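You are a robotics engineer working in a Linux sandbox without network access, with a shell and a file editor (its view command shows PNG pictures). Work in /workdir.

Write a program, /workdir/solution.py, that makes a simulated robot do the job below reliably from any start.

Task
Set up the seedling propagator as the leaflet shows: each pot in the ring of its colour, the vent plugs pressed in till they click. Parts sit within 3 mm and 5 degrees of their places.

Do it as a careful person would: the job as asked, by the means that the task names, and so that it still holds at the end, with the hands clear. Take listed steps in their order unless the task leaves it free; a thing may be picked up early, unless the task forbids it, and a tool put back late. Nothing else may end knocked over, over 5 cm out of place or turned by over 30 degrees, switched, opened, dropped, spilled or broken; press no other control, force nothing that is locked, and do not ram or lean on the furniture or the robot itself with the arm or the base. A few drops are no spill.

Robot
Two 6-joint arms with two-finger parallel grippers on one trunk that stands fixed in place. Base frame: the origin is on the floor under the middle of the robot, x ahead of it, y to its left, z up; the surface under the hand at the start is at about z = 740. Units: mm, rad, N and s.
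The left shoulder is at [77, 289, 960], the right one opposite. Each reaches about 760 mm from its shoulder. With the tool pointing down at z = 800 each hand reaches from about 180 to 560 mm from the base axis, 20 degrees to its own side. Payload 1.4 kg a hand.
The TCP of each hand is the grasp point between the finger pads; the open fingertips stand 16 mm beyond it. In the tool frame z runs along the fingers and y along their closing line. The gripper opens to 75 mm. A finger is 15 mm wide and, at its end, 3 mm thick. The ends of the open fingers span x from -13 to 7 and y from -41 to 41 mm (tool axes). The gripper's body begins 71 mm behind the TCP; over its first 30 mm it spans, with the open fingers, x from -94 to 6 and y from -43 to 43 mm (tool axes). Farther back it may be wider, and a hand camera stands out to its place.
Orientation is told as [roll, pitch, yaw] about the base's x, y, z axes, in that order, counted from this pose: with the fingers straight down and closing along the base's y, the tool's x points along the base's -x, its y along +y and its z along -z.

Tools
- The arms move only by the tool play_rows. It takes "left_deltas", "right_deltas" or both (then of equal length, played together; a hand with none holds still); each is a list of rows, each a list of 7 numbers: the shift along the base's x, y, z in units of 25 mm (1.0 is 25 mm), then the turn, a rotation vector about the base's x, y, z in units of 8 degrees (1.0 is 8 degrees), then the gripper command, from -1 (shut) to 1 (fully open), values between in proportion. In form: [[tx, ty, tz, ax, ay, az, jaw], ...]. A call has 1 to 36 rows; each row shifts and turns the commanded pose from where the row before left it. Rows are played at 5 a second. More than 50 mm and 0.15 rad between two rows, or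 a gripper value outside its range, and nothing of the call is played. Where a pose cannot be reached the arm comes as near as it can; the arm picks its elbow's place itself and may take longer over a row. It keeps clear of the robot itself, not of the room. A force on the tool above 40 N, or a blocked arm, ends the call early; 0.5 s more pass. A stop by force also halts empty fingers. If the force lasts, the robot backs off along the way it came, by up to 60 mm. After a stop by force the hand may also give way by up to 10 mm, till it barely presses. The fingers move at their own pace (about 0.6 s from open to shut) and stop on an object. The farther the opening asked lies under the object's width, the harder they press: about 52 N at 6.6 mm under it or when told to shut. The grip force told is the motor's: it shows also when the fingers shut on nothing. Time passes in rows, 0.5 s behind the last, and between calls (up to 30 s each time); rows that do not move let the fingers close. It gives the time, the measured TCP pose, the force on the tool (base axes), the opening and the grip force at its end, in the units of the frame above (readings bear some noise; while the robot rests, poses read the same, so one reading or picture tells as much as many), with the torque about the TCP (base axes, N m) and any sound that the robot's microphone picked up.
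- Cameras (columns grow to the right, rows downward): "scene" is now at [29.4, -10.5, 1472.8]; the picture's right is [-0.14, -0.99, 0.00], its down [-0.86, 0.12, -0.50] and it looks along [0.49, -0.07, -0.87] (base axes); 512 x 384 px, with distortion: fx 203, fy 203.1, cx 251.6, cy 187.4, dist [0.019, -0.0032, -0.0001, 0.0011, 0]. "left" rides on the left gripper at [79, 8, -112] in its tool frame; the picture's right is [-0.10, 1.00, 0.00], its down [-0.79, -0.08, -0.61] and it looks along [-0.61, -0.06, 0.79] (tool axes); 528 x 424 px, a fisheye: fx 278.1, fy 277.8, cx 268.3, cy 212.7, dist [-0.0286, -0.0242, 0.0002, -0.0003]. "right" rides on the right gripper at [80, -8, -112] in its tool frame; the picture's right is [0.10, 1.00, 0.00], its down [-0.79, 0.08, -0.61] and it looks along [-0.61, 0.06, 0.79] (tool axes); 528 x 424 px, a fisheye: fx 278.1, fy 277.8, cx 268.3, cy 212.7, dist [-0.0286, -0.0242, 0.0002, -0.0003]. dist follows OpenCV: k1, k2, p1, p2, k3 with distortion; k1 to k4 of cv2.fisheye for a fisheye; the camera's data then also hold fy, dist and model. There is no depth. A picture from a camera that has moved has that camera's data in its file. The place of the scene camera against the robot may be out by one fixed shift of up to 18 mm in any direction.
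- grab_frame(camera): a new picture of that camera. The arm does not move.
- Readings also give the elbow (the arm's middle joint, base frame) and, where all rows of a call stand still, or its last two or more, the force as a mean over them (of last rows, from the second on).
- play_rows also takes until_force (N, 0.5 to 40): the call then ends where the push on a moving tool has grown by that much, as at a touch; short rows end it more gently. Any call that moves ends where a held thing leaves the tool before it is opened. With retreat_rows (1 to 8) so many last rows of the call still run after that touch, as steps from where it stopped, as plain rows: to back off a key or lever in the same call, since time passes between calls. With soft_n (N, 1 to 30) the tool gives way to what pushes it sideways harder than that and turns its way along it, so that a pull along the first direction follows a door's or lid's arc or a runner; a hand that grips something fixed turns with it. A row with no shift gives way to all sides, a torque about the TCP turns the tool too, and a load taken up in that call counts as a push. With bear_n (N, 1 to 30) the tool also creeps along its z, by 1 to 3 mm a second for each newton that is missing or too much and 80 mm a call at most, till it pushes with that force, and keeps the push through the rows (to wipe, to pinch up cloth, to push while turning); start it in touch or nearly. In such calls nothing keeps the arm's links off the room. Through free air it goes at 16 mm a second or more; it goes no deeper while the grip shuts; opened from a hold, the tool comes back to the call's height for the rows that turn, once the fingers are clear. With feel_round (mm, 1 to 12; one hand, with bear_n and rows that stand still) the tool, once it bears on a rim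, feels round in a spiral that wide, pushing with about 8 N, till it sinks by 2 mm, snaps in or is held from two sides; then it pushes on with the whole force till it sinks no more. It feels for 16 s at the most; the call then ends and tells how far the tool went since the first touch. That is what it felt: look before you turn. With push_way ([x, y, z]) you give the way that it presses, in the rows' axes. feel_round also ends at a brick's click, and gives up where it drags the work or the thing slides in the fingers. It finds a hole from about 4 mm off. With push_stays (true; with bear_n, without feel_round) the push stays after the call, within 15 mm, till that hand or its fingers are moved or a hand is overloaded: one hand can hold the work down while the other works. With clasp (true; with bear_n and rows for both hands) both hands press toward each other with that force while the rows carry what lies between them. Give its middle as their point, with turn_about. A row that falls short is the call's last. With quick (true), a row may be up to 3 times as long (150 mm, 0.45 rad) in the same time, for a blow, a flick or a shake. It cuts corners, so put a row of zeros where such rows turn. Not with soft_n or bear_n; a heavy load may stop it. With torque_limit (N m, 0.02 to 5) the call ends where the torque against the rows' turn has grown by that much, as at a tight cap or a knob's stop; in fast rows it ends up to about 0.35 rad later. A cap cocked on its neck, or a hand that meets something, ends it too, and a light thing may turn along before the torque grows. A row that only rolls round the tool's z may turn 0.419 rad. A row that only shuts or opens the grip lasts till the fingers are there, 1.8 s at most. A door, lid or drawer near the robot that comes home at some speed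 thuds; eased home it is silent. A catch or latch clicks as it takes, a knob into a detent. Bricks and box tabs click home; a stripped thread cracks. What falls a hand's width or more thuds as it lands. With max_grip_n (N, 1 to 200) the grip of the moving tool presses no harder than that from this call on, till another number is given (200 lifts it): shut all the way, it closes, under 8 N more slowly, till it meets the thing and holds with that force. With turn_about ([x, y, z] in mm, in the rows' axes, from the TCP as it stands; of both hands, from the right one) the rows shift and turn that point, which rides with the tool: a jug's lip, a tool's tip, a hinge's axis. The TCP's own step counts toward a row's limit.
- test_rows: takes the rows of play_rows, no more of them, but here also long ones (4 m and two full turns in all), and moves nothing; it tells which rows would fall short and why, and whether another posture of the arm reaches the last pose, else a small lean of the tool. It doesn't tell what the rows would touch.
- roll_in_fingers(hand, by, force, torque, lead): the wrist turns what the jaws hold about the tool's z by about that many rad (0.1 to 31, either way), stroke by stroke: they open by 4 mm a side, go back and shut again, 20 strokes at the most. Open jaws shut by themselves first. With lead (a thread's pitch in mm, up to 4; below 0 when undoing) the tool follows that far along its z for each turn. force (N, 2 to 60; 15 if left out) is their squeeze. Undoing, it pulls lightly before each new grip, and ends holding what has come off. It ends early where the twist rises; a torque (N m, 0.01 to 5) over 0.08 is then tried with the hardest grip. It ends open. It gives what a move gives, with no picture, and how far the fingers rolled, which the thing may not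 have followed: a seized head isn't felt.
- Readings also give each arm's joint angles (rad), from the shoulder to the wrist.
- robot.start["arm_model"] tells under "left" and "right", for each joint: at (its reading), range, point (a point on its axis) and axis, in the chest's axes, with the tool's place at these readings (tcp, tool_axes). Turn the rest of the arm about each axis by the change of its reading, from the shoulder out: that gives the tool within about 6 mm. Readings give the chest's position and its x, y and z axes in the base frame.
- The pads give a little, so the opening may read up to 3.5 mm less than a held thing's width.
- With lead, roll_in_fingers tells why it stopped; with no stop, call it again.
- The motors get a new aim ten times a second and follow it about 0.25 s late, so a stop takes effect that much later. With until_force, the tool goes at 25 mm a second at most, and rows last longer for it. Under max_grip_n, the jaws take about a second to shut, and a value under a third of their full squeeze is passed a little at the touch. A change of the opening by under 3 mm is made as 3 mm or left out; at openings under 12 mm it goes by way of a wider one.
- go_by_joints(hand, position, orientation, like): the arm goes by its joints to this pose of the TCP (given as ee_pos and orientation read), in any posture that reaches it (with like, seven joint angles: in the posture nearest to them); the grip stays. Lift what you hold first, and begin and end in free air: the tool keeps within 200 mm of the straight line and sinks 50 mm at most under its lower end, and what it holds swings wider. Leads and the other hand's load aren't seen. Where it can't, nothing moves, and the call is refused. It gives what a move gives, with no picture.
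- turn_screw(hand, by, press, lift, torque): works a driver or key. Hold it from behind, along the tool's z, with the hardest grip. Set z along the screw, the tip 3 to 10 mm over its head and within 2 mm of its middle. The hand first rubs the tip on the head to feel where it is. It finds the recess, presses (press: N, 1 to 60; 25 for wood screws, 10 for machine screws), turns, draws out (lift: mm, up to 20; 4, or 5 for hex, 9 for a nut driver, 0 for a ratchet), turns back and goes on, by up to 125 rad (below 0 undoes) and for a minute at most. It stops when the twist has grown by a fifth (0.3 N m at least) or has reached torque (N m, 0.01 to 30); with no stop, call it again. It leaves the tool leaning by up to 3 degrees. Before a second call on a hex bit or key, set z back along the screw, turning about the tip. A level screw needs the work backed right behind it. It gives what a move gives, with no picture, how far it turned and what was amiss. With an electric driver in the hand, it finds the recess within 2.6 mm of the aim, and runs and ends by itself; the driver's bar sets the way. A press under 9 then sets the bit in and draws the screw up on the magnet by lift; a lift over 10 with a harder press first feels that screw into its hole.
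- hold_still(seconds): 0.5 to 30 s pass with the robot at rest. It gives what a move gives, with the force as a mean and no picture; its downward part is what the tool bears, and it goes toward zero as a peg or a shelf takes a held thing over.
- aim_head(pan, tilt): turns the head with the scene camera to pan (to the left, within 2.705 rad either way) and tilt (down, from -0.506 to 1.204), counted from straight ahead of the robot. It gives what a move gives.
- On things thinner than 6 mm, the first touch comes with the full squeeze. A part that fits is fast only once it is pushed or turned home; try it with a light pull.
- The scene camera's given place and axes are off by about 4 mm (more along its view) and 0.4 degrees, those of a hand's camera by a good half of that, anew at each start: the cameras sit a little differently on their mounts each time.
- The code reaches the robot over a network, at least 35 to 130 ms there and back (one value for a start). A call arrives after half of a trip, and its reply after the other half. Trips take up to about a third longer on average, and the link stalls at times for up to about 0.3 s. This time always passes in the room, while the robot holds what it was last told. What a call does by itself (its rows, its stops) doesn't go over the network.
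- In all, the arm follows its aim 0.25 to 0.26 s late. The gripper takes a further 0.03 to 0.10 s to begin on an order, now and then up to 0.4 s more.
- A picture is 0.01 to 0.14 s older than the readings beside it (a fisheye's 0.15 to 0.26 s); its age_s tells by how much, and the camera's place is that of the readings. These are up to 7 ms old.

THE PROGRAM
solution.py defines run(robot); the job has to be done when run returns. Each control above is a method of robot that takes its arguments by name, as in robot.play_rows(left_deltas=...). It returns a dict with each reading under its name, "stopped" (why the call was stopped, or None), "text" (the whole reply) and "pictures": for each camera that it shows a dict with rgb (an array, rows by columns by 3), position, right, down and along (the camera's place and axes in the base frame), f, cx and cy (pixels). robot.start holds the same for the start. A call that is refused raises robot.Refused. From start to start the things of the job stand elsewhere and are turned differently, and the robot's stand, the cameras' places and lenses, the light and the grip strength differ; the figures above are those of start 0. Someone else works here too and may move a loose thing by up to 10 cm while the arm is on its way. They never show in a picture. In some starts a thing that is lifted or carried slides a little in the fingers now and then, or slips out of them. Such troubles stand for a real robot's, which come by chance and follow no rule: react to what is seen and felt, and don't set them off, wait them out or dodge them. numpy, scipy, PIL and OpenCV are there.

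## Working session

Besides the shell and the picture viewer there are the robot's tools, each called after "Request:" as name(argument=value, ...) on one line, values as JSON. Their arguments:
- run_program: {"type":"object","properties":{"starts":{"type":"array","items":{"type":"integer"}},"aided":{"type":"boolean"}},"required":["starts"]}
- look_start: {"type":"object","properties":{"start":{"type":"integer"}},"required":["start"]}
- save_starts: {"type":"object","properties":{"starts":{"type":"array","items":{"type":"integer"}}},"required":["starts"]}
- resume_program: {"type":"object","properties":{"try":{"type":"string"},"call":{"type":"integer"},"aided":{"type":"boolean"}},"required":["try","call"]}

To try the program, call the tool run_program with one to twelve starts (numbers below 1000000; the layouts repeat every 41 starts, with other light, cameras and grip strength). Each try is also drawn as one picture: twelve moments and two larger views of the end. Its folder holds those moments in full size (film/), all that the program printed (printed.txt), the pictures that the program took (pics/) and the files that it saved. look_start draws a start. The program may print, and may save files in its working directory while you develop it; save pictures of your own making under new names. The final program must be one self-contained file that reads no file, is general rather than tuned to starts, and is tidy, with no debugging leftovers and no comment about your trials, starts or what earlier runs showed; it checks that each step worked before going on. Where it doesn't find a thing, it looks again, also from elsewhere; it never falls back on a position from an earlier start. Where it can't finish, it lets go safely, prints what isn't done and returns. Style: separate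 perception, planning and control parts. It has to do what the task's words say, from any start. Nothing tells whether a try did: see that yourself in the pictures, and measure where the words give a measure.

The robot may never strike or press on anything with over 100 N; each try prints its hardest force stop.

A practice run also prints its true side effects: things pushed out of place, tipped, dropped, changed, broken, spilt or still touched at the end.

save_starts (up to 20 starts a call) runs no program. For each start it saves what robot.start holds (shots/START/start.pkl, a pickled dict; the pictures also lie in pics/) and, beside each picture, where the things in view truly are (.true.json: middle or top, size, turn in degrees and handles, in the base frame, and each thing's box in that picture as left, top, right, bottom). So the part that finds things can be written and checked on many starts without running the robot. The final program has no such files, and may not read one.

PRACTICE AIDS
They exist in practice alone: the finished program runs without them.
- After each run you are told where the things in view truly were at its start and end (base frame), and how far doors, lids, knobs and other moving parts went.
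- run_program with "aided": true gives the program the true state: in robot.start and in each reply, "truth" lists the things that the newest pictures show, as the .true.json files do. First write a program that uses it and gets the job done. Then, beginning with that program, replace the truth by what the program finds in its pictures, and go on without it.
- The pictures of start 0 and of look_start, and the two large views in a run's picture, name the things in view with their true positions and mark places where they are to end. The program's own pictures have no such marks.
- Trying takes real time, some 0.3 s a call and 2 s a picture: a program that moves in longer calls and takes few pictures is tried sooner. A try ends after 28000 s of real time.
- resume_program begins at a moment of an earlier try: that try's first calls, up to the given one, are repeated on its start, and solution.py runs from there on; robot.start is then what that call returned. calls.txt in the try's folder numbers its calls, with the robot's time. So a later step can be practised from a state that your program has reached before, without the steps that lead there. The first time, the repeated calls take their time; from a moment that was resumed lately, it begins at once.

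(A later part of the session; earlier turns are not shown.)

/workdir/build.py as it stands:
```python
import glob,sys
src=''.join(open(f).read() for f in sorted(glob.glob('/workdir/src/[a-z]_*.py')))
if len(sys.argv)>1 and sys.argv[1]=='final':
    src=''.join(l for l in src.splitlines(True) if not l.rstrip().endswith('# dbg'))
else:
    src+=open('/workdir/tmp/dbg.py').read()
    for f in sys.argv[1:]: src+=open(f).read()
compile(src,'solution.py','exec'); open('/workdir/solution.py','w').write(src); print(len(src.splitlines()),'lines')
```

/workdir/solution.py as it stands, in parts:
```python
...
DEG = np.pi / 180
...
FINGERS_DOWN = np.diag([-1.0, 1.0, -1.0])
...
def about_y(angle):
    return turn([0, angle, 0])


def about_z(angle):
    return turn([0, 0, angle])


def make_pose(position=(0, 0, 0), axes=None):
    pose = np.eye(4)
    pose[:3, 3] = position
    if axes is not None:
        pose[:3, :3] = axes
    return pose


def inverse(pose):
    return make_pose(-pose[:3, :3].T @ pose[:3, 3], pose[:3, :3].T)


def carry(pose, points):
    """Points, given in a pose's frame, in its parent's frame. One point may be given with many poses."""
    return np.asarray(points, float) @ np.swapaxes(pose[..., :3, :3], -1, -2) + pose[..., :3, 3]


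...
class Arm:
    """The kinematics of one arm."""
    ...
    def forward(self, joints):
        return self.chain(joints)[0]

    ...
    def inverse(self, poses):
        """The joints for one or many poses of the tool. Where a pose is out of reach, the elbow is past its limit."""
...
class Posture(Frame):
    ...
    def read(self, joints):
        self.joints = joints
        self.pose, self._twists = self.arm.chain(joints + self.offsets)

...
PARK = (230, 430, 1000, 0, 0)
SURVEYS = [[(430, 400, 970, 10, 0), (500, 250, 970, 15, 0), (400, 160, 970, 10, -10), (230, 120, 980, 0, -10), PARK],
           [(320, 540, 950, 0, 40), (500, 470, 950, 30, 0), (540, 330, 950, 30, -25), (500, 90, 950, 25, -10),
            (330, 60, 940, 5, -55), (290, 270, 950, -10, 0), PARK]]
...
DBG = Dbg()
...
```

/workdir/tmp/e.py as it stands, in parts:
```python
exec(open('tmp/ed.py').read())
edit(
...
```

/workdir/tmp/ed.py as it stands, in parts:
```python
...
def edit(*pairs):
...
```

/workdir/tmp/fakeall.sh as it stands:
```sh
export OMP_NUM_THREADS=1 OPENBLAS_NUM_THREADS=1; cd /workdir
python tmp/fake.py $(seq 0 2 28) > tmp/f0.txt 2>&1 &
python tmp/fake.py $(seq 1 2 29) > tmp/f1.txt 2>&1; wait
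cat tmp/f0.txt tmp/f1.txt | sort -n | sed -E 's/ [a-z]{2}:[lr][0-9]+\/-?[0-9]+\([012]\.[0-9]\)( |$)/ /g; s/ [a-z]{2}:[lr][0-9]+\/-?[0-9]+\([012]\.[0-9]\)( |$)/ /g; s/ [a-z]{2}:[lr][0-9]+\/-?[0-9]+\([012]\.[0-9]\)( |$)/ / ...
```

View /workdir/tmp/m.png

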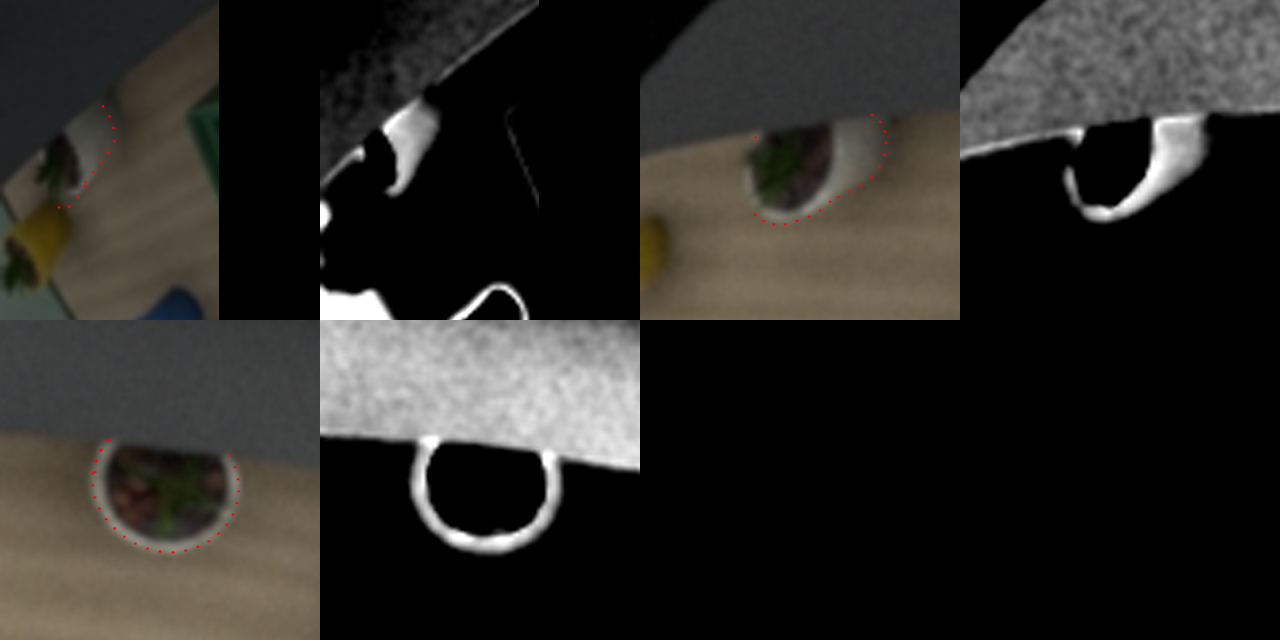

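```bash
cd /workdir && export OMP_NUM_THREADS=1 OPENBLAS_NUM_THREADS=1 && python - <<'E'
exec(open('tmp/ed.py').read())
edit(("""SURVEYS = [[(430, 400, 970, 10, 0), (500, 250, 970, 15, 0), (400, 160, 970, 10, -10), (230, 120, 980, 0, -10), PARK],
""","""SURVEYS = [[(430, 400, 970, 10, 0), (500, 250, 970, 15, 0), (400, 160, 970, 10, -10), (280, 120, 970, -10, -10),
            (290, 400, 970, -12, 0), PARK],
"""))
E
python build.py; awk 'length>120' solution.py | grep -v "# dbg" | head; python - <<'E'
exec(open('/workdir/solution.py').read())
for side in ('left','right'):
    a=Arm(side)
    for x,y,z,tilt,yaw in SURVEYS[0]:
        axes = about_z(a.sign * yaw * DEG) @ about_y(-tilt * DEG) @ FINGERS_DOWN
        T=make_pose([x,a.sign*y,z],axes); q=a.inverse(T)
        print(side,q.round(2),carry(T,[79,8*a.sign,-112]).round(), np.abs(a.forward(q)-T).max().round(3))
print(Arm.LIMITS.round(2).tolist())
E
cat src/d_plan.py | sed -n 1,230p
```

```text
2371 lines
NAMES = {'green water tray': 'tray', 'grey pot rack': 'rack', 'clear dome': 'dome', 'black gauge tube': 'tube', 'orange float': 'float', 'red vent plug': 'plug', **{c + ' seedling pot': c + ' pot' for c in RINGS}}
    def __init__(s): s.log = []; s.truth = []; s.t = 0; s.n = 0; s.focus = None; s.out = open('dbg.txt', 'w'); s.moves = 0
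        s.log.append(('play', hand.side, np.array(commands), hand.joints, hand.middle.copy(), hand.force, hand.opening, s.t))
        extra = [l for l in r['text'].splitlines() if l.strip() and not l.startswith(('time', 'left_', 'right_', 'chest', 'head pan', 'left joints allow', 'right joints allow'))]
        s.log.append(('shot', hand.side, s.n, hand.joints, hand.opening, {k: v for k, v in s.pic.items() if k != 'rgb'}, s.truth, s.t))
        return f"e{(c - t['centre']).round(1)}" + ('' if th.kind.is_round else f"y{((heading(th.world) / DEG - t['yaw']) + 90) % 180 - 90:.1f}") + f"t{lean(th.world) / DEG:.1f}/{t['tilt']}"
        s.log.append(('fit', hand.side, s.n, hand.eye.camera.world, hand.tool, [(t.kind.name, t.world, k.count, k.match, k.fill, k.seen) for t, k in tracks.items()]))
        bad = [f'{t.kind.name}:{k.match:.2f}' for t, k in tracks.items() if t not in f and not k.good and k.in_view > 0.7]
        s.note(f'  #{s.n} m{s.moves}', *[f'{t.kind.name} {tracks[t].count}/{tracks[t].match:.2f} {s.err(t)}' for t in f], *(['BAD'] + bad if bad else [])); s.moves = 0
        s.note('MOVE', thing.kind.name, m.eye.arm.side, 'w', m.grip.width, 'tilt', round(np.degrees(np.arcsin(-m.hold[2, 0]))), 'cost', float(m.cost), 'from', thing.world[:3, 3].round(), 'to', m.seat.world[:3, 3].round(), 'skew', round(m.skew / DEG), 'cpu', round(time.process_time()))
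left [-0.2  0.4  1.3  1.2  1.5 -0.2] [ 333.  408. 1067.] 0.0
left [0.1 0.6 1.  1.2 1.6 0.1] [ 395.  258. 1058.] 0.0
left [0.4 0.4 1.4 1.2 1.6 0.2] [ 306.  185. 1067.] 0.0
left [0.6 0.3 1.5 1.4 1.5 0.4] [ 224.  138. 1094.] 0.0
left [-0.3  0.3  1.6  1.4  1.6 -0.3] [ 236.  408. 1096.] 0.0
left [-0.6 -0.1  1.8  1.4  1.6 -0.6] [ 151.  438. 1112.] 0.0
right [-0.2  0.4  1.3  1.2  1.5 -0.2] [ 333. -408. 1067.] 0.0
right [0.1 0.6 1.  1.2 1.6 0.1] [ 395. -258. 1058.] 0.0
right [0.4 0.4 1.4 1.2 1.6 0.2] [ 306. -185. 1067.] 0.0
right [0.6 0.3 1.5 1.4 1.5 0.4] [ 224. -138. 1094.] 0.0
right [-0.3  0.3  1.6  1.4  1.6 -0.3] [ 236. -408. 1096.] 0.0
right [-0.6 -0.1  1.8  1.4  1.6 -0.6] [ 151. -438. 1112.] 0.0
[[-2.58, 3.02], [-1.54, 2.06], [0.42, 3.05], [-1.54, 1.54], [0.04, 3.11], [-2.06, 2.06]]


# ======================================================================================================================
# Planning
# ======================================================================================================================

HOVER, GUIDE_ROOM = 45.0, 33.0
# With the tool above this height the fingertips clear the tallest loose part.
SAFE_HEIGHT = TABLE + 126
APPROACH_GAP, RELEASE_GAP = 18, 10
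# The arm is unsteady when its elbow is bent by less than this.
EASY_ELBOW = 0.62
TILTS, SKEWS = np.arange(-50, 61, 5) * DEG, np.array([25, -25, 45, -45]) * DEG
RELAY_COST, TRAY_COST, CLEARING_COST, SKEW_COST = 3.0, 4.0, 5.0, 10.0
ASLANT = np.array([1.0, 0.0, 1.0])
# The corner of the gripper's body that comes near the table when the fingers lean back.
HEEL = np.array([-97, 0, -55])


def way_off(thing):
    """The way to and from a part, for each mm of height: straight up, or aslant if it is near the deck's edge."""
    return ASLANT if carry(thing.world, thing.kind.vertices)[:, 0].min() < DECK_FRONT + 20 else UP


class Seat:
    """Where a part goes: on which other part (None for the table), how exactly, and through which gates.

    A gate is a height above the seat at which the part enters an opening, with how well it must be lined up there.
    A part with play in its seat can make up for how the other part sits on its own seat, the one below; in a roomy
    seat it has to be centred.
    """

    def __init__(self, parent, pose, tolerance=np.inf, gates=(), below=None, roomy=False):
        self.parent, self.pose, self.tolerance, self.gates, self.below = parent, pose, tolerance, gates, below
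        self.roomy, self.hover = roomy, GUIDE_ROOM + (gates[0][0] if gates else 0)

    @property
    def world(self):
        return self.parent.world @ self.pose if self.parent else self.pose

    def miss(self, thing):
        """The step (shift and turn, in the base's axes) from a part to the nearest pose in which it fits the seat."""
        own, seat = thing.world, self.world
        if thing.kind.is_round:
            return np.r_[seat[:3, 3] - own[:3, 3], turn_between(own[:3, 2], seat[:3, 2])]
        return min((step_between(own, seat @ other) for other in thing.kind.turns), key=lambda step: length(step[3:]))

    def slack(self):
        """The level shift to where the seat would be if the parts below it sat just on their own seats."""
        if not self.below:
            return np.zeros(3)
        ideal = nudged(self.parent.world, self.below.miss(self.parent)) @ self.pose
        return np.clip((ideal - self.world)[:3, 3] * [1, 1, 0] + self.below.slack(), -2, 2)

    def fault(self, thing, weights=1.0):
        """How far the farthest corner of a part is from its place."""
        corners = thing.kind.hull.vertices * ([0.7, 0.7, 0.6] if thing.kind.is_round else 1)
        ways = carry(nudged(thing.world, self.miss(thing)), corners) - carry(thing.world, corners)
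        return length(ways * weights).max()

    def has_taken(self, thing):
        """Whether a part that is still held is in far enough to be let go. Its height tells most about that."""
        if thing.kind.is_round:
            return -self.miss(thing)[2] < self.gates[-1][0] / 2 and length(self.miss(thing)[:2]) < 8
        return self.fault(thing, [0.5, 0.5, 1]) < 0.9 * self.tolerance

    def settled(self, thing):
        """The pose of a part that stands squarely on this seat, at the spot where it is seen."""
        local = inverse(self.world) @ thing.world
        return self.world @ make_pose([*local[:2, 3], 0], about_z(heading(local)))


class Ground:
    """What stands around the kit: the leaflets, and maybe low things beside the kit's own area."""
    CELL, CORNER, SHAPE = 2.0, np.array([-100, -900]), (560, 850)

    def __init__(self, things, leaflets):
        middles, outside = np.array([thing.world[:3, 3] for thing in things]), np.ones(self.SHAPE, np.uint8)
        self.near = max(middles[:, 0].min() + 10, DECK_FRONT + 80)
        corners = list(itertools.product(*np.c_[middles.min(0), middles.max(0)]))
        self.draw(outside, np.vstack([corners, *(carry(thing.world, thing.kind.vertices) for thing in things)]), 0)
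        self.unknown = np.float32(TABLE + 22 * (ndimage.distance_transform_edt(outside) * self.CELL > 26))
        places = np.moveaxis(np.indices(self.SHAPE), 0, -1) * self.CELL + self.CORNER
        self.fixed = np.zeros(self.SHAPE, np.float32)
        for leaflet in leaflets:
            behind, aside = np.moveaxis((places - leaflet[:2, 3]) @ leaflet[:2, :2], -1, 0)
            sheet = TABLE + np.minimum((behind + 18) / np.tan(LEAFLET_LEAN), LEAFLET_HEIGHT)
            self.fixed = np.maximum(self.fixed, np.float32(sheet * (np.abs(aside) < LEAFLET_HALF + 10)))

    @classmethod
    def cells(cls, points):
        return np.clip(np.rint((points[..., :2] - cls.CORNER) / cls.CELL), 0, np.array(cls.SHAPE) - 1).astype(np.int32)

    @classmethod
    def draw(cls, grid, points, value):
        cv2.fillConvexPoly(grid, cv2.convexHull(cls.cells(points)[:, ::-1].copy()), value)


class Relief:
    """The heights of all that stands on the table but the part to be moved, widened by several margins."""
    MARGINS, COSTS = (2, 5, 10, 18), (np.inf, 2.5, 0.6, 0.2)

    def __init__(self, ground, things, moved):
        self.ground, heights = ground, ground.unknown.copy()
        if moved:
            ground.draw(heights, carry(moved.world, moved.rest.sole(45)), TABLE)
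        pieces = [carry(thing.world, solid.vertices) for thing in things if moved not in thing.lineage()
                  for solid in thing.kind.bulk]
        for piece in sorted(pieces, key=lambda piece: piece[:, 2].max()):
            ground.draw(heights, piece, piece[:, 2].max())
        disks = (length(np.moveaxis(np.mgrid[-9:10, -9:10], 0, -1)) * ground.CELL <= margin for margin in self.MARGINS)
        self.layers = np.stack([cv2.dilate(np.maximum(heights, ground.fixed), np.uint8(disk)) for disk in disks], -1)

    def headroom(self, poses, points, way=UP):
        """For each pose and margin, how far the lowest of the points that ride on the pose is above the relief.

        The deck counts for a point that would meet it on the given way up.
        """
        world = points @ np.swapaxes(poses[..., :3, :3], -1, -2) + poses[..., None, :3, 3]
        cells = self.ground.cells(world)
        heights = self.layers[cells[..., 0], cells[..., 1]]
        ahead = world[..., :1] + way[0] * np.maximum(DECK_BOTTOM - 14 - world[..., 2:], 0) - DECK_FRONT
        heights[ahead - 11 < self.MARGINS] = DECK_TOP + 14
        return (world[..., 2:] - heights).min(-2)

    def crowding(self, poses, points, way=UP):
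        """What it costs that the points come near the relief, at each pose and on the way up from it."""
        heights = [0] if way is UP else [0, 15, 30, 50]
        room = np.min([self.headroom(make_pose(height * way) @ poses, points, way) for height in heights], 0)
        return np.where(room < 1.0, self.COSTS, 0).sum(-1)

    def free_spots(self, kind, rest, room, also=()):
        """Poses all over the kit's own area, and given ones, at which a part can rest with this much room around it."""
        places = itertools.product(np.arange(self.ground.near + 60 * rest.lies, 680, 18), range(-520, 400, 18), [TABLE])
        yaws = range(0, 360, 30) if rest.lies else [0] if kind.is_round else range(0, 180, 15)
        turns = [about_z(yaw * DEG) for yaw in yaws]
        poses = np.array([make_pose(place, axes) for place in places for axes in turns])
        poses = np.concatenate([poses[::5 if rest.lies else 1] @ rest.pose, np.reshape(also, (-1, 4, 4))])
        poses = poses[self.headroom(poses, rest.sole(0)[::5])[:, 2] > -1]
        return poses[self.headroom(poses, rest.sole(room - self.MARGINS[2]))[:, 2] > -1]


class Holds:
    """Ways to hold a part: the grips, and for each the tool's pose in the part's frame."""

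    def __init__(self, kind, pairs):
        self.kind, self.grips, self.tools = kind, [grip for grip, _ in pairs], np.array([tool for _, tool in pairs])
        self.costs = np.array([grip.cost for grip in self.grips])


@functools.lru_cache(maxsize=None)
def holds_of(kind, rest):
    """All grips of a resting part at all tilts at which the hand is clear of the pieces that it does not pinch."""
    pairs = []
    for grip, tilt in itertools.product(rest.grips, TILTS):
        points = carry(grip.tool(tilt), hand_points(grip.opening(APPROACH_GAP)))
        pinched, above = np.r_[grip.place, grip.top - 0.5], points[points[:, 2] > grip.top + 6]
        gaps = (solid.distance(above if solid.distance(pinched) < 0 else points).min() for solid in kind.bulk)
        if kind.is_round or min(gaps) > 2:
            pairs.append((grip, inverse(rest.pose) @ grip.tool(tilt)))
    return Holds(kind, pairs)


class Reach:
    """Tells what poses of the tool cost one arm."""

    def __init__(self, eye):
        self.eye, self.shunned = eye, []

    def strain(self, tools, fine):
        """Little where the arm is at ease, the camera looks down at the work and nothing has gone wrong before."""
        eye = self.eye
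        joints, raised = eye.joints_for(tools), eye.joints_for(make_pose(HOVER * UP) @ tools)
        margin = np.minimum(eye.arm.margin(joints), eye.arm.margin(raised) + 0.08)
        camera = tools[..., :3, :3] @ eye.camera.pose[:3, 3]
        slant, ahead = np.arccos(unit(camera)[..., 2]) / DEG, tools[..., 0, 3] + camera[..., 0] - DECK_FRONT
        cost = 2.5 * ramp(margin, 0.4, 0.05) ** 2 + 8 * ramp(margin, 0.14, 0.02)
        cost += 0.15 * (joints[..., 4] - np.pi / 2) ** 2 + 0.04 * joints[..., 5] ** 2
        cost += (1.0 if fine else 0.3) * ((slant - 45) / 21) ** 2 * (1 + ramp(slant, 60, 85))
        cost += 3 * ramp(ahead, 25, -10) + 6 * fine * ramp(slant, 22, 12)
        cost += 1.5 * ramp(carry(tools, HEEL)[..., 2], TABLE + 20, TABLE)
        for other in self.shunned:
            apart = (tools - other)[..., :3, :] / [0.5, 0.5, 0.5, 90]
            cost += 2 * np.exp(-(apart ** 2).sum((-2, -1)))
        return np.where((margin > 0.02) & (ahead > -10), cost, np.inf)

    def strains(self, holds, poses, fine, steepest=0.55):
        """For poses of a part and holds on it: the tool's poses for each of the part's turns, and their strain.

        The fingers' closing line should be level, and may be no steeper than given.
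        """
        tools = (poses[..., None, :, :] @ holds.kind.turns)[..., None, :, :, :] @ holds.tools[:, None]
        slopes = np.abs(tools[..., 2, 1])
        able, costs = (slopes < steepest) & (tools[..., 2, 2] < -0.42), np.full(slopes.shape, np.inf)
        costs[able] = self.strain(tools[able], fine) + 5 * slopes[able]
        return tools, costs + holds.costs[:, None]

    def least_strains(self, holds, poses, fine):
        """The strain for each of many poses of a part and each hold, at the best of the part's turns."""
        return np.concatenate([self.strains(holds, some, fine, 0.25)[1].min(-1)
                               for some in np.array_split(poses, len(poses) // 30 + 1)])

    def best_tools(self, holds, pose, relief, gap, fine, leeway=0.0, way=UP):
        """For each hold on a part at one pose: the cost and the tool's pose at the best of the part's turns."""
        tools, costs = self.strains(holds, pose, fine)
        for grip, tool, cost in zip(holds.grips, tools, costs):
            able, points = np.isfinite(cost), hand_points(grip.width, grip.opening(gap))
            cost[able] += relief.crowding(make_pose(leeway * UP) @ tool[able], points, way)
        return costs.min(1), tools[np.arange(len(costs)), costs.argmin(1)]


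class Move:
    """A plan to carry a part to a seat: by which arm and grip, and with which tool poses at its start and end."""

    def __init__(self, cost, thing, eye, grip, start, end, seat):
        self.cost, self.thing, self.eye, self.grip, self.seat = cost, thing, eye, grip, seat
        self.start, self.hold, self.end, self.way = start, inverse(thing.world) @ start, end, way_off(thing)
        self.skew = np.arcsin(min(abs(self.hold[2, 1]), 0.8))
        self.opening = grip.opening(APPROACH_GAP + grip.extra_gap(self.skew))


def cheapest(moves):
    return min(moves, key=lambda move: move.cost)


class Planner:
    """Chooses arms, grips, free spots, viewpoints and paths for the scene as it is known now."""

    def __init__(self, scene, eyes, leaflets):
        self.scene, self.eyes, self.ground = scene, eyes, Ground(scene.things, leaflets)
```

```bash
cd /workdir && export OMP_NUM_THREADS=1 OPENBLAS_NUM_THREADS=1 && python tmp/smoke.py 028_start6 30 2 | tail -3; python tmp/fake.py 3 34 | tail -5; (bash tmp/fakeall.sh > tmp/fakeall.out 2>&1 &)
```

```text
 119.8    refit 0/0.00/t0 0/0.00/t0 False
 119.8    sightings

3 sim 554 calls 235 pics 109 cpu 21 ra:r7/15(0.2) tu:l22/10(0.2) fl:r12/25(1.0) bl:r42/15(0.1) ye:r42/15(0.1) wh:l42/15(0.3) or:l42/-10(2.3) do:l47/10(0.0) pl:l28/10(0.0) pl:l28/10(0.0)
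34 sim 542 calls 245 pics 117 cpu 20 ra:r7/10(0.2) tu:r22/5(0.3) fl:r12/10(0.0) or:r42/5(0.3) ye:r42/-10(3.7) bl:r42/10(0.2) wh:r42/-40(7.0)> wh:r42/-5(1.7) do:l47/25(0.8) pl:r28/10(0.0) pl:r28/10(0.2)
```

Request:
run_program(starts=[116,157,274,291], aided=true)

```text
start 116: the program ran to its end; ended at 759 s after 464 calls; force stops 0; side effects: none; picture: runs/048_start116/film.png
truly, at the start (base frame, mm): green water tray middle [283.0, -178.0, 757.0], turned 78.0 degrees; grey pot rack middle [515.0, -388.0, 762.0], turned -79.0 degrees; clear dome middle [502.0, 46.0, 790.0], turned -36.0 degrees; orange seedling pot middle [442.0, -239.0, 774.0], turned 42.0 degrees; white seedling pot middle [178.0, -368.0, 773.0], turned 58.0 degrees; blue seedling pot middle [301.0, -402.0, 774.0], turned 19.0 degrees; yellow seedling pot middle [211.0, -481.0, 773.0], turned 47.0 degrees; black gauge tube middle [422.0, -106.0, 762.0], turned -118.0 degrees; orange float middle [342.0, 105.0, 773.0], turned 92.0 degrees; red vent plug middle [344.0, 20.0, 750.0], turned -157.0 degrees; red vent plug middle [244.0, 118.0, 750.0], turned -33.0 degrees; sealed seedling dish middle [295.0, 320.0, 748.0], turned 90.0 degrees; moss brick middle [415.0, 320.0, 748.0], turned -2.0 degrees
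truly, at the end (base frame, mm): green water tray middle [283.0, -178.0, 757.0], turned 78.0 degrees; grey pot rack middle [284.0, -178.0, 766.0], turned -101.0 degrees; clear dome middle [283.0, -178.0, 816.0], turned -101.0 degrees; orange seedling pot middle [268.0, -118.0, 778.0], turned 90.0 degrees; white seedling pot middle [246.0, -229.0, 777.0], turned 46.0 degrees; blue seedling pot middle [321.0, -127.0, 778.0], turned 67.0 degrees; yellow seedling pot middle [298.0, -239.0, 777.0], turned 21.0 degrees; black gauge tube middle [284.0, -178.0, 766.0], turned -148.0 degrees; orange float middle [284.0, -178.0, 781.0], turned 50.0 degrees; red vent plug middle [294.0, -124.0, 848.0], turned -154.0 degrees; red vent plug middle [273.0, -232.0, 848.0], turned -89.0 degrees; white seedling box right front ear middle [267.0, 413.0, 741.0], turned to -0.0 degrees (shut 90.0, open 0.0); white seedling box inner wall middle [222.0, 520.0, 741.0], turned to 0.0 degrees (shut 90.0, open 0.0); white seedling box wall top middle [245.0, 520.0, 741.0], turned to -0.0 degrees (shut 90.0, open 0.0); white seedling box front wall middle [269.0, 520.0, 741.0], turned to -0.0 degrees (shut 90.0, open 0.0); sealed seedling dish middle [295.0, 320.0, 748.0], turned 90.0 degrees
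truly, parts that move: white seedling box right front ear turns from 90 (shut) to 0 (open) degrees: -0 at the start, -0 to -0 on the way, -0 at the end; white seedling box inner wall turns from 90 (shut) to 0 (open) degrees: 0 at the start, 0 to 0 on the way, 0 at the end; white seedling box wall top turns from 90 (shut) to 0 (open) degrees: -0 at the start, -0 to -0 on the way, -0 at the end; white seedling box front wall turns from 90 (shut) to 0 (open) degrees: -0 at the start, -0 to -0 on the way, -0 at the end; white seedling box right back ear turns from 90 (shut) to 0 (open) degrees: 0 at the start, 0 to 0 on the way, 0 at the end; white seedling box right side turns from 90 (shut) to 0 (open) degrees: 0 at the start, 0 to 0 on the way, 0 at the end; white seedling box right lid wing turns from 90 (shut) to 0 (open) degrees: 0 at the start, 0 to 0 on the way, 0 at the end; white seedling box back wall turns from 90 (shut) to 0 (open) degrees: -0 at the start, -0 to -0 on the way, -0 at the end
The propagator is set up.

start 157: the program ran to its end; ended at 840 s after 487 calls; force stops 0; side effects: none; picture: runs/048_start157/film.png
truly, at the start (base frame, mm): green water tray middle [283.0, -178.0, 757.0], turned 78.0 degrees; grey pot rack middle [515.0, -388.0, 762.0], turned -79.0 degrees; clear dome middle [502.0, 46.0, 790.0], turned -36.0 degrees; orange seedling pot middle [442.0, -239.0, 774.0], turned 42.0 degrees; white seedling pot middle [178.0, -368.0, 773.0], turned 58.0 degrees; blue seedling pot middle [301.0, -402.0, 774.0], turned 19.0 degrees; yellow seedling pot middle [211.0, -481.0, 773.0], turned 47.0 degrees; black gauge tube middle [422.0, -106.0, 762.0], turned -118.0 degrees; orange float middle [342.0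, 105.0, 773.0], turned 92.0 degrees; red vent plug middle [344.0, 20.0, 750.0], turned -157.0 degrees; red vent plug middle [244.0, 118.0, 750.0], turned -33.0 degrees; sealed seedling dish middle [295.0, 320.0, 748.0], turned 90.0 degrees; moss brick middle [415.0, 320.0, 748.0], turned -2.0 degrees
truly, at the end (base frame, mm): green water tray middle [283.0, -178.0, 757.0], turned 78.0 degrees; grey pot rack middle [283.0, -178.0, 766.0], turned -101.0 degrees; clear dome middle [282.0, -179.0, 816.0], turned -101.0 degrees; orange seedling pot middle [269.0, -117.0, 778.0], turned 75.0 degrees; white seedling pot middle [245.0, -227.0, 777.0], turned -43.0 degrees; blue seedling pot middle [322.0, -127.0, 778.0], turned 67.0 degrees; yellow seedling pot middle [299.0, -238.0, 777.0], turned -70.0 degrees; black gauge tube middle [282.0, -178.0, 766.0], turned -161.0 degrees; orange float middle [282.0, -179.0, 781.0], turned 50.0 degrees; red vent plug middle [271.0, -232.0, 848.0], turned -168.0 degrees; red vent plug middle [293.0, -125.0, 848.0], turned -90.0 degrees; white seedling box right front ear middle [267.0, 413.0, 741.0], turned to -0.0 degrees (shut 90.0, open 0.0); white seedling box inner wall middle [222.0, 520.0, 741.0], turned to 0.0 degrees (shut 90.0, open 0.0); white seedling box wall top middle [245.0, 520.0, 741.0], turned to -0.0 degrees (shut 90.0, open 0.0); white seedling box front wall middle [269.0, 520.0, 741.0], turned to -0.0 degrees (shut 90.0, open 0.0); sealed seedling dish middle [295.0, 320.0, 748.0], turned 90.0 degrees
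truly, parts that move: white seedling box right front ear turns from 90 (shut) to 0 (open) degrees: -0 at the start, -0 to -0 on the way, -0 at the end; white seedling box inner wall turns from 90 (shut) to 0 (open) degrees: 0 at the start, 0 to 0 on the way, 0 at the end; white seedling box wall top turns from 90 (shut) to 0 (open) degrees: -0 at the start, -0 to -0 on the way, -0 at the end; white seedling box front wall turns from 90 (shut) to 0 (open) degrees: -0 at the start, -0 to -0 on the way, -0 at the end; white seedling box right back ear turns from 90 (shut) to 0 (open) degrees: 0 at the start, 0 to 0 on the way, 0 at the end; white seedling box right side turns from 90 (shut) to 0 (open) degrees: 0 at the start, 0 to 0 on the way, 0 at the end; white seedling box right lid wing turns from 90 (shut) to 0 (open) degrees: 0 at the start, 0 to 0 on the way, 0 at the end; white seedling box back wall turns from 90 (shut) to 0 (open) degrees: -0 at the start, -0 to -0 on the way, -0 at the end
The propagator is set up.

start 274: the program ran to its end; ended at 956 s after 594 calls; force stops 0; side effects: none; picture: runs/048_start274/film.png
truly, at the start (base frame, mm): green water tray middle [439.0, -165.0, 757.0], turned 36.0 degrees; grey pot rack middle [547.0, -388.0, 762.0], turned 171.0 degrees; clear dome middle [451.0, 131.0, 790.0], turned 155.0 degrees; orange seedling pot middle [244.0, -411.0, 774.0], turned -173.0 degrees; white seedling pot middle [256.0, -322.0, 773.0], turned 122.0 degrees; blue seedling pot middle [211.0, -221.0, 774.0], turned 64.0 degrees; yellow seedling pot middle [333.0, -407.0, 773.0], turned -74.0 degrees; black gauge tube middle [197.0, -73.0, 762.0], turned -95.0 degrees; orange float middle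 [195.0, -14.0, 773.0], turned 60.0 degrees; red vent plug middle [272.0, -136.0, 750.0], turned 19.0 degrees; red vent plug middle [305.0, 18.0, 750.0], turned 13.0 degrees; sealed seedling dish middle [295.0, 370.0, 748.0], turned 90.0 degrees; moss brick middle [415.0, 370.0, 748.0], turned -2.0 degrees
truly, at the end (base frame, mm): green water tray middle [444.0, -170.0, 757.0], turned 38.0 degrees; grey pot rack middle [443.0, -170.0, 766.0], turned 39.0 degrees; clear dome middle [442.0, -169.0, 816.0], turned 38.0 degrees; orange seedling pot middle [418.0, -225.0, 778.0], turned 121.0 degrees; white seedling pot middle [506.0, -156.0, 777.0], turned -169.0 degrees; blue seedling pot middle [385.0, -184.0, 778.0], turned 165.0 degrees; yellow seedling pot middle [468.0, -113.0, 777.0], turned -36.0 degrees; black gauge tube middle [443.0, -169.0, 766.0], turned 160.0 degrees; orange float middle [443.0, -170.0, 781.0], turned 142.0 degrees; red vent plug middle [399.0, -204.0, 848.0], turned -62.0 degrees; red vent plug middle [485.0, -135.0, 848.0], turned -25.0 degrees; white seedling box right front ear middle [267.0, 463.0, 741.0], turned to -0.0 degrees (shut 90.0, open 0.0); sealed seedling dish middle [295.0, 370.0, 748.0], turned 90.0 degrees; white seedling box right side middle [356.0, 463.0, 741.0], turned to 0.0 degrees (shut 90.0, open 0.0); white seedling box inner wall middle [222.0, 570.0, 741.0], turned to 0.0 degrees (shut 90.0, open 0.0); white seedling box wall top middle [245.0, 570.0, 741.0], turned to -0.0 degrees (shut 90.0, open 0.0)
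truly, parts that move: white seedling box right front ear turns from 90 (shut) to 0 (open) degrees: -0 at the start, -0 to -0 on the way, -0 at the end; white seedling box right side turns from 90 (shut) to 0 (open) degrees: 0 at the start, 0 to 0 on the way, 0 at the end; white seedling box inner wall turns from 90 (shut) to 0 (open) degrees: 0 at the start, 0 to 0 on the way, 0 at the end; white seedling box wall top turns from 90 (shut) to 0 (open) degrees: -0 at the start, -0 to -0 on the way, -0 at the end; white seedling box right back ear turns from 90 (shut) to 0 (open) degrees: 0 at the start, 0 to 0 on the way, 0 at the end; white seedling box right lid wing turns from 90 (shut) to 0 (open) degrees: 0 at the start, 0 to 0 on the way, 0 at the end
The propagator is set up.

start 291: the program ran to its end; ended at 740 s after 433 calls; force stops 0; side effects: none; picture: runs/048_start291/film.png
truly, at the start (base frame, mm): green water tray middle [358.0, -118.0, 757.0], turned 102.0 degrees; grey pot rack middle [516.0, -341.0, 762.0], turned 86.0 degrees; clear dome middle [363.0, 228.0, 790.0], turned 164.0 degrees; orange seedling pot middle [267.0, -289.0, 774.0], turned 12.0 degrees; white seedling pot middle [514.0, -168.0, 773.0], turned 109.0 degrees; blue seedling pot middle [278.0, -400.0, 774.0], turned -71.0 degrees; yellow seedling pot middle [413.0, -305.0, 773.0], turned 78.0 degrees; black gauge tube middle [201.0, -56.0, 762.0], turned -128.0 degrees; orange float middle [239.0, 87.0, 773.0], turned 119.0 degrees; red vent plug middle [423.0, 85.0, 750.0], turned -171.0 degrees; red vent plug middle [508.0, -66.0, 750.0], turned 0.0 degrees; sealed seedling dish middle [295.0, 370.0, 748.0], turned 90.0 degrees; moss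 brick middle [415.0, 370.0, 748.0], turned -2.0 degrees; propagator leaflet middle [687.0, 8.0, 873.0], turned -97.0 degrees
truly, at the end (base frame, mm): green water tray middle [358.0, -117.0, 757.0], turned 102.0 degrees; grey pot rack middle [357.0, -118.0, 766.0], turned 102.0 degrees; clear dome middle [357.0, -118.0, 816.0], turned 102.0 degrees; orange seedling pot middle [395.0, -167.0, 778.0], turned -96.0 degrees; white seedling pot middle [373.0, -57.0, 777.0], turned 150.0 degrees; blue seedling pot middle [343.0, -178.0, 778.0], turned 15.0 degrees; yellow seedling pot middle [318.0, -68.0, 777.0], turned 104.0 degrees; black gauge tube middle [358.0, -119.0, 766.0], turned -130.0 degrees; orange float middle [358.0, -119.0, 781.0], turned 116.0 degrees; red vent plug middle [346.0, -64.0, 848.0], turned -175.0 degrees; red vent plug middle [369.0, -172.0, 848.0], turned -32.0 degrees; white seedling box right front ear middle [267.0, 463.0, 741.0], turned to -0.0 degrees (shut 90.0, open 0.0); sealed seedling dish middle [295.0, 370.0, 748.0], turned 90.0 degrees; white seedling box right side middle [356.0, 463.0, 741.0], turned to 0.0 degrees (shut 90.0, open 0.0); white seedling box inner wall middle [222.0, 570.0, 741.0], turned to 0.0 degrees (shut 90.0, open 0.0); white seedling box wall top middle [245.0, 570.0, 741.0], turned to -0.0 degrees (shut 90.0, open 0.0)
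truly, parts that move: white seedling box right front ear turns from 90 (shut) to 0 (open) degrees: -0 at the start, -0 to -0 on the way, -0 at the end; white seedling box right side turns from 90 (shut) to 0 (open) degrees: 0 at the start, 0 to 0 on the way, 0 at the end; white seedling box inner wall turns from 90 (shut) to 0 (open) degrees: 0 at the start, 0 to 0 on the way, 0 at the end; white seedling box wall top turns from 90 (shut) to 0 (open) degrees: -0 at the start, -0 to -0 on the way, -0 at the end; white seedling box right back ear turns from 90 (shut) to 0 (open) degrees: 0 at the start, 0 to 0 on the way, 0 at the end; white seedling box right lid wing turns from 90 (shut) to 0 (open) degrees: 0 at the start, 0 to 0 on the way, 0 at the end
The propagator is set up.
```

```bash
cd /workdir && export OMP_NUM_THREADS=1 OPENBLAS_NUM_THREADS=1; python tmp/sum.py 048; python tmp/final.py 048; grep -c sim tmp/fakeall.out; grep -h "Stopped\|Trying" tmp/f0.txt tmp/f1.txt; for s in 116 157 274 291; do grep -a "sightings" runs/048_start$s/dbg.txt | head -12 | tail -3| cut -c1-200; grep -a -c survey runs/048_start$s/dbg.txt; done
```

```text
048_start116 
    63 rack r7/10(0.2) ... d1.39 r1.02 ok 
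   152 tube r22/5(0.3) .... d1.04 r1.37 ok 
   213 float r12/10(0.0) .. d1.02 r0.74 ok 
   275 orange pot r42/5(0.3) . d1.34 r1.07 ok 
   323 yellow pot r42/-10(3.9) ... d0.54 r0.88 ok 
   390 blue pot r42/10(0.2) . d2.8 r1.38 ok 
   450 white pot r42/-40(7.2)> r1.09 
   495 white pot r42/-5(1.8) . d1.28 r1.79 ok S:rack 
   556 dome l47/25(0.8) .... d2.12 r1.5 ok 
   635 plug r28/10(0.0) . d0.91 P6 r0.51 ok 
   687 plug r28/10(0.2) . d2.26 P6 r0.57 ok S:dome END 758.7
048_start157 
    65 rack r7/10(0.2) ... d1.41 r1.36 ok 
   160 tube r22/5(0.3) ... d1.71 r1.53 ok 
   223 float r12/10(0.0) ... d2.35 r2.58 ok 
   298 orange pot r42/5(0.3) . d1.99 r1.92 ok 
   346 yellow pot r42/-15(3.7) . d1.83 r2.14 ok 
   418 blue pot r42/10(0.2) . d1.73 r2.15 ok 
   475 white pot r42/-40(7.1)> r5.39 
   521 white pot r42/-5(1.7) . d1.42 r0.66 ok S:rack 
   599 dome l47/25(0.7) ..... d1.4 r1.46 ok 
   686 plug r28/10(0.0) .. d1.25 P9 r0.9 ok 
   754 plug r28/10(0.2) .... d1.08 P9 r0.97 ok S:dome END 840.3
048_start274 
    63 rack r7/15(0.3) ... d1.69 r1.69 ok 
   164 tube r22/-30(5.8)> r2.32 
   206 tube r22/0(0.5) ... d21.8 .... d0.44 r0.96 ok 
   312 float r12/-15(5.1) .... d1.78 r1.47 ok 
   388 yellow pot r42/10(0.2) . d1.77 r1.8 ok 
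   450 blue pot r42/-15(3.5) . RF54/0.79/t34 d23.4 ... d12.3 .. RF83/0.89/t29 d36.6 .. d2.55 r2.49 ok 
   586 white pot r42/10(0.3) ... d1.53 r2.16 ok 
   655 orange pot r42/0(0.5) . d2.16 r1.94 ok S:rack 
   726 dome r13/30(1.7) .. d6.57 r5.41 ok 
   821 plug r28/10(0.0) ... d0.3 P9 r1.23 ok 
   890 plug r28/10(0.1) .. d1.36 P9 r0.6 ok S:dome END 955.9
048_start291 
    64 rack r7/15(0.1) .... d0.74 r0.8 ok 
   151 tube r22/-25(5.8)> r2.49 
   194 tube r22/5(0.8) . d0.63 r0.67 ok 
   242 float r12/0(0.5) . d1.77 r1.59 ok 
   289 white pot r42/15(0.1) . d1.22 r2.0 ok 
   333 orange pot r42/15(0.2) . d1.91 r1.59 ok 
   386 yellow pot r42/10(0.2) . d1.74 r1.67 ok 
   436 blue pot r42/10(0.2) . d0.75 r1.38 ok S:rack 
   499 dome l47/15(0.3) ... d1.21 r1.83 ok 
   590 plug r28/10(0.0) .... d0.53 P9 r1.37 ok 
   662 plug l28/10(0.0) . d0.64 P9 r1.16 ok S:dome END 739.8
048_start116 rack 1.0 dome 0.0 tube 0.0/1.0 t0 float 0.0/1.0 t0 y 2.0/0.7 t0 w 1.4/2.1 t0 b 1.2/1.8 t0 o 0.2/0.5 t0
048_start157 rack 0.0 dome 1.4 tube 1.0/1.0 t0 float 1.0/1.4 t0 y 0.2/1.3 t0 w 1.2/0.2 t0 b 2.2/2.1 t0 o 2.0/1.0 t0
048_start274 rack 1.0 dome 2.2 tube 1.0/1.4 t0 float 1.0/1.0 t0 y 1.7/3.7 t0 w 2.5/1.5 t0 b 2.5/1.9 t0 o 2.0/1.7 t0
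048_start291 rack 1.4 dome 1.4 tube 1.4/2.0 t0 float 0.0/2.0 t0 y 1.3/2.0 t0 w 1.4/0.5 t0 b 0.9/0.7 t0 o 0.2/1.3 t0
30
  62.8    sightings 0.89/[243. 119.]t0
  62.8    sightings 0.72/[ 178. -374.]t0 0.29/[ 687. -275.]t0 0.29/[663. 333.]t0 0.35/[ 709. -335.]t0
  62.8    sightings 0.86/[ 421. -106.]t0 0.49/[ 679. -180.]t0 0.41/[ 721. -305.]t0 0.40/[ 722. -304.]t0 0.44/[ 705. -150.]t0
1
  64.9    sightings 0.89/[243. 120.]t0
  64.9    sightings 0.57/[ 177. -370.]t0 0.32/[ 708. -337.]t0
  64.9    sightings 0.84/[ 421. -106.]t0 0.37/[ 168. -306.]t0 0.47/[ 679. -181.]t0 0.43/[ 720. -307.]t0 0.42/[ 721. -307.]t0 0.36/[ 167. -329.]t0 0.44/[ 705. -151.]t0
1
  63.2    sightings 0.89/[ 272. -136.]t0
  63.2    sightings 0.69/[ 254. -324.]t0 0.26/[513. 475.]t0 0.24/[291. 377.]t0 0.29/[654.  99.]t0 0.29/[ 666. -222.]t0
  63.2    sightings 0.73/[197. -72.]t0 0.47/[688. -98.]t0 0.46/[688. -99.]t0 0.21/[ 691. -185.]t0 0.47/[688. -98.]t0 0.39/[ 656. -203.]t0 0.21/[ 880. -273.]t0
1
  64.5    sightings 0.93/[422.  77.]t0
  64.5    sightings 0.69/[ 517. -174.]t0 0.29/[288. 352.]t0 0.22/[289. 350.]t0 0.32/[ 613. -118.]t0 0.31/[815. -75.]t0
  64.5    sightings 0.81/[203. -65.]t0 0.34/[616. -26.]t0 0.36/[643.   8.]t0 0.35/[632.  22.]t0 0.37/[ 645. -142.]t0
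1
```

```bash
cd /workdir && export OMP_NUM_THREADS=1 OPENBLAS_NUM_THREADS=1 && python - <<'E'
import re
def rd(fs):
    d={}
    for f in fs:
        for l in open(f):
            m=re.match(r'(\d+) sim (\d+) calls (\d+) pics (\d+) cpu (\d+) (.*)',l)
            if m: d[int(m[1])]=(int(m[2]),m[6].count('>'),max(map(float,re.findall(r'\(([\d.]+)\)',m[6]))),m[6])
    return d
a=rd(['tmp/f0_044.txt','tmp/f1_044.txt']); b=rd(['tmp/f0.txt','tmp/f1.txt'])
for k in sorted(b):
    if k in a and (a[k][1]!=b[k][1] or abs(a[k][2]-b[k][2])>0.6): print(k,a[k][:3],b[k][:3],'\n  ',a[k][3],'\n  ',b[k][3])
E
rm -rf tmp/src_048; cp -r src tmp/src_048; python build.py final; grep -c "DBG\|dbg" solution.py; awk 'length>120' solution.py | wc -l; md5sum solution.py; sed -n 1,40p solution.py
```

```text
2300 lines
0
0
ea5a98ecb014e767d7e2d2b8c1527519  solution.py
"""Sets up the seedling propagator: rack, gauge tube, float, four pots, dome and two vent plugs.

The file has four parts: models (geometry of the parts and of the arms), perception (finding the parts and fitting
their outlines to the pictures), planning (grasps, free places and paths) and control (moves and the job's steps).
Units are mm and rad. A pose is a 4 x 4 matrix.
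"""
import collections
import contextlib
import functools
import itertools

import cv2
import numpy as np
from scipy import ndimage
from scipy.spatial import ConvexHull
from scipy.spatial.transform import Rotation

TABLE = 740.0
DEG = np.pi / 180
UP = np.array([0.0, 0.0, 1.0])
FINGERS_DOWN = np.diag([-1.0, 1.0, -1.0])
PAD_MIDDLE, FINGER_WIDTH, WIDEST = np.array([1.0, 0.0, 8.0]), 15.0, 75

# The kit's measures that say where the parts go.
TRAY_FLOOR, LEDGE, RIM, PLATE, TUBE_FLOOR, ROOF, STUB = 4.0, 26.0, 34.0, 22.0, 4.0, 78.4, 6.0
RINGS = {"yellow": (56, 27), "white": (56, -27), "blue": (-56, 27), "orange": (-56, -27)}
VENTS = (55.2, -55.2)
LEAFLET_HALF, LEAFLET_HEIGHT, LEAFLET_LEAN = 210.0, 265.0, 27 * DEG
# The front edge of the deck on which the arms stand. It overhangs the table.
DECK_FRONT, DECK_BOTTOM, DECK_TOP = 161.0, 840.0, 860.0

NEAR, FAR = 0.08, -0.08
COLOURS = ["green", "blue", "yellow", "orange", "coral", "red", "pale", "white", "light", "dark", "wood"]


# ======================================================================================================================
# Models
# ======================================================================================================================

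def turn(vector):
```

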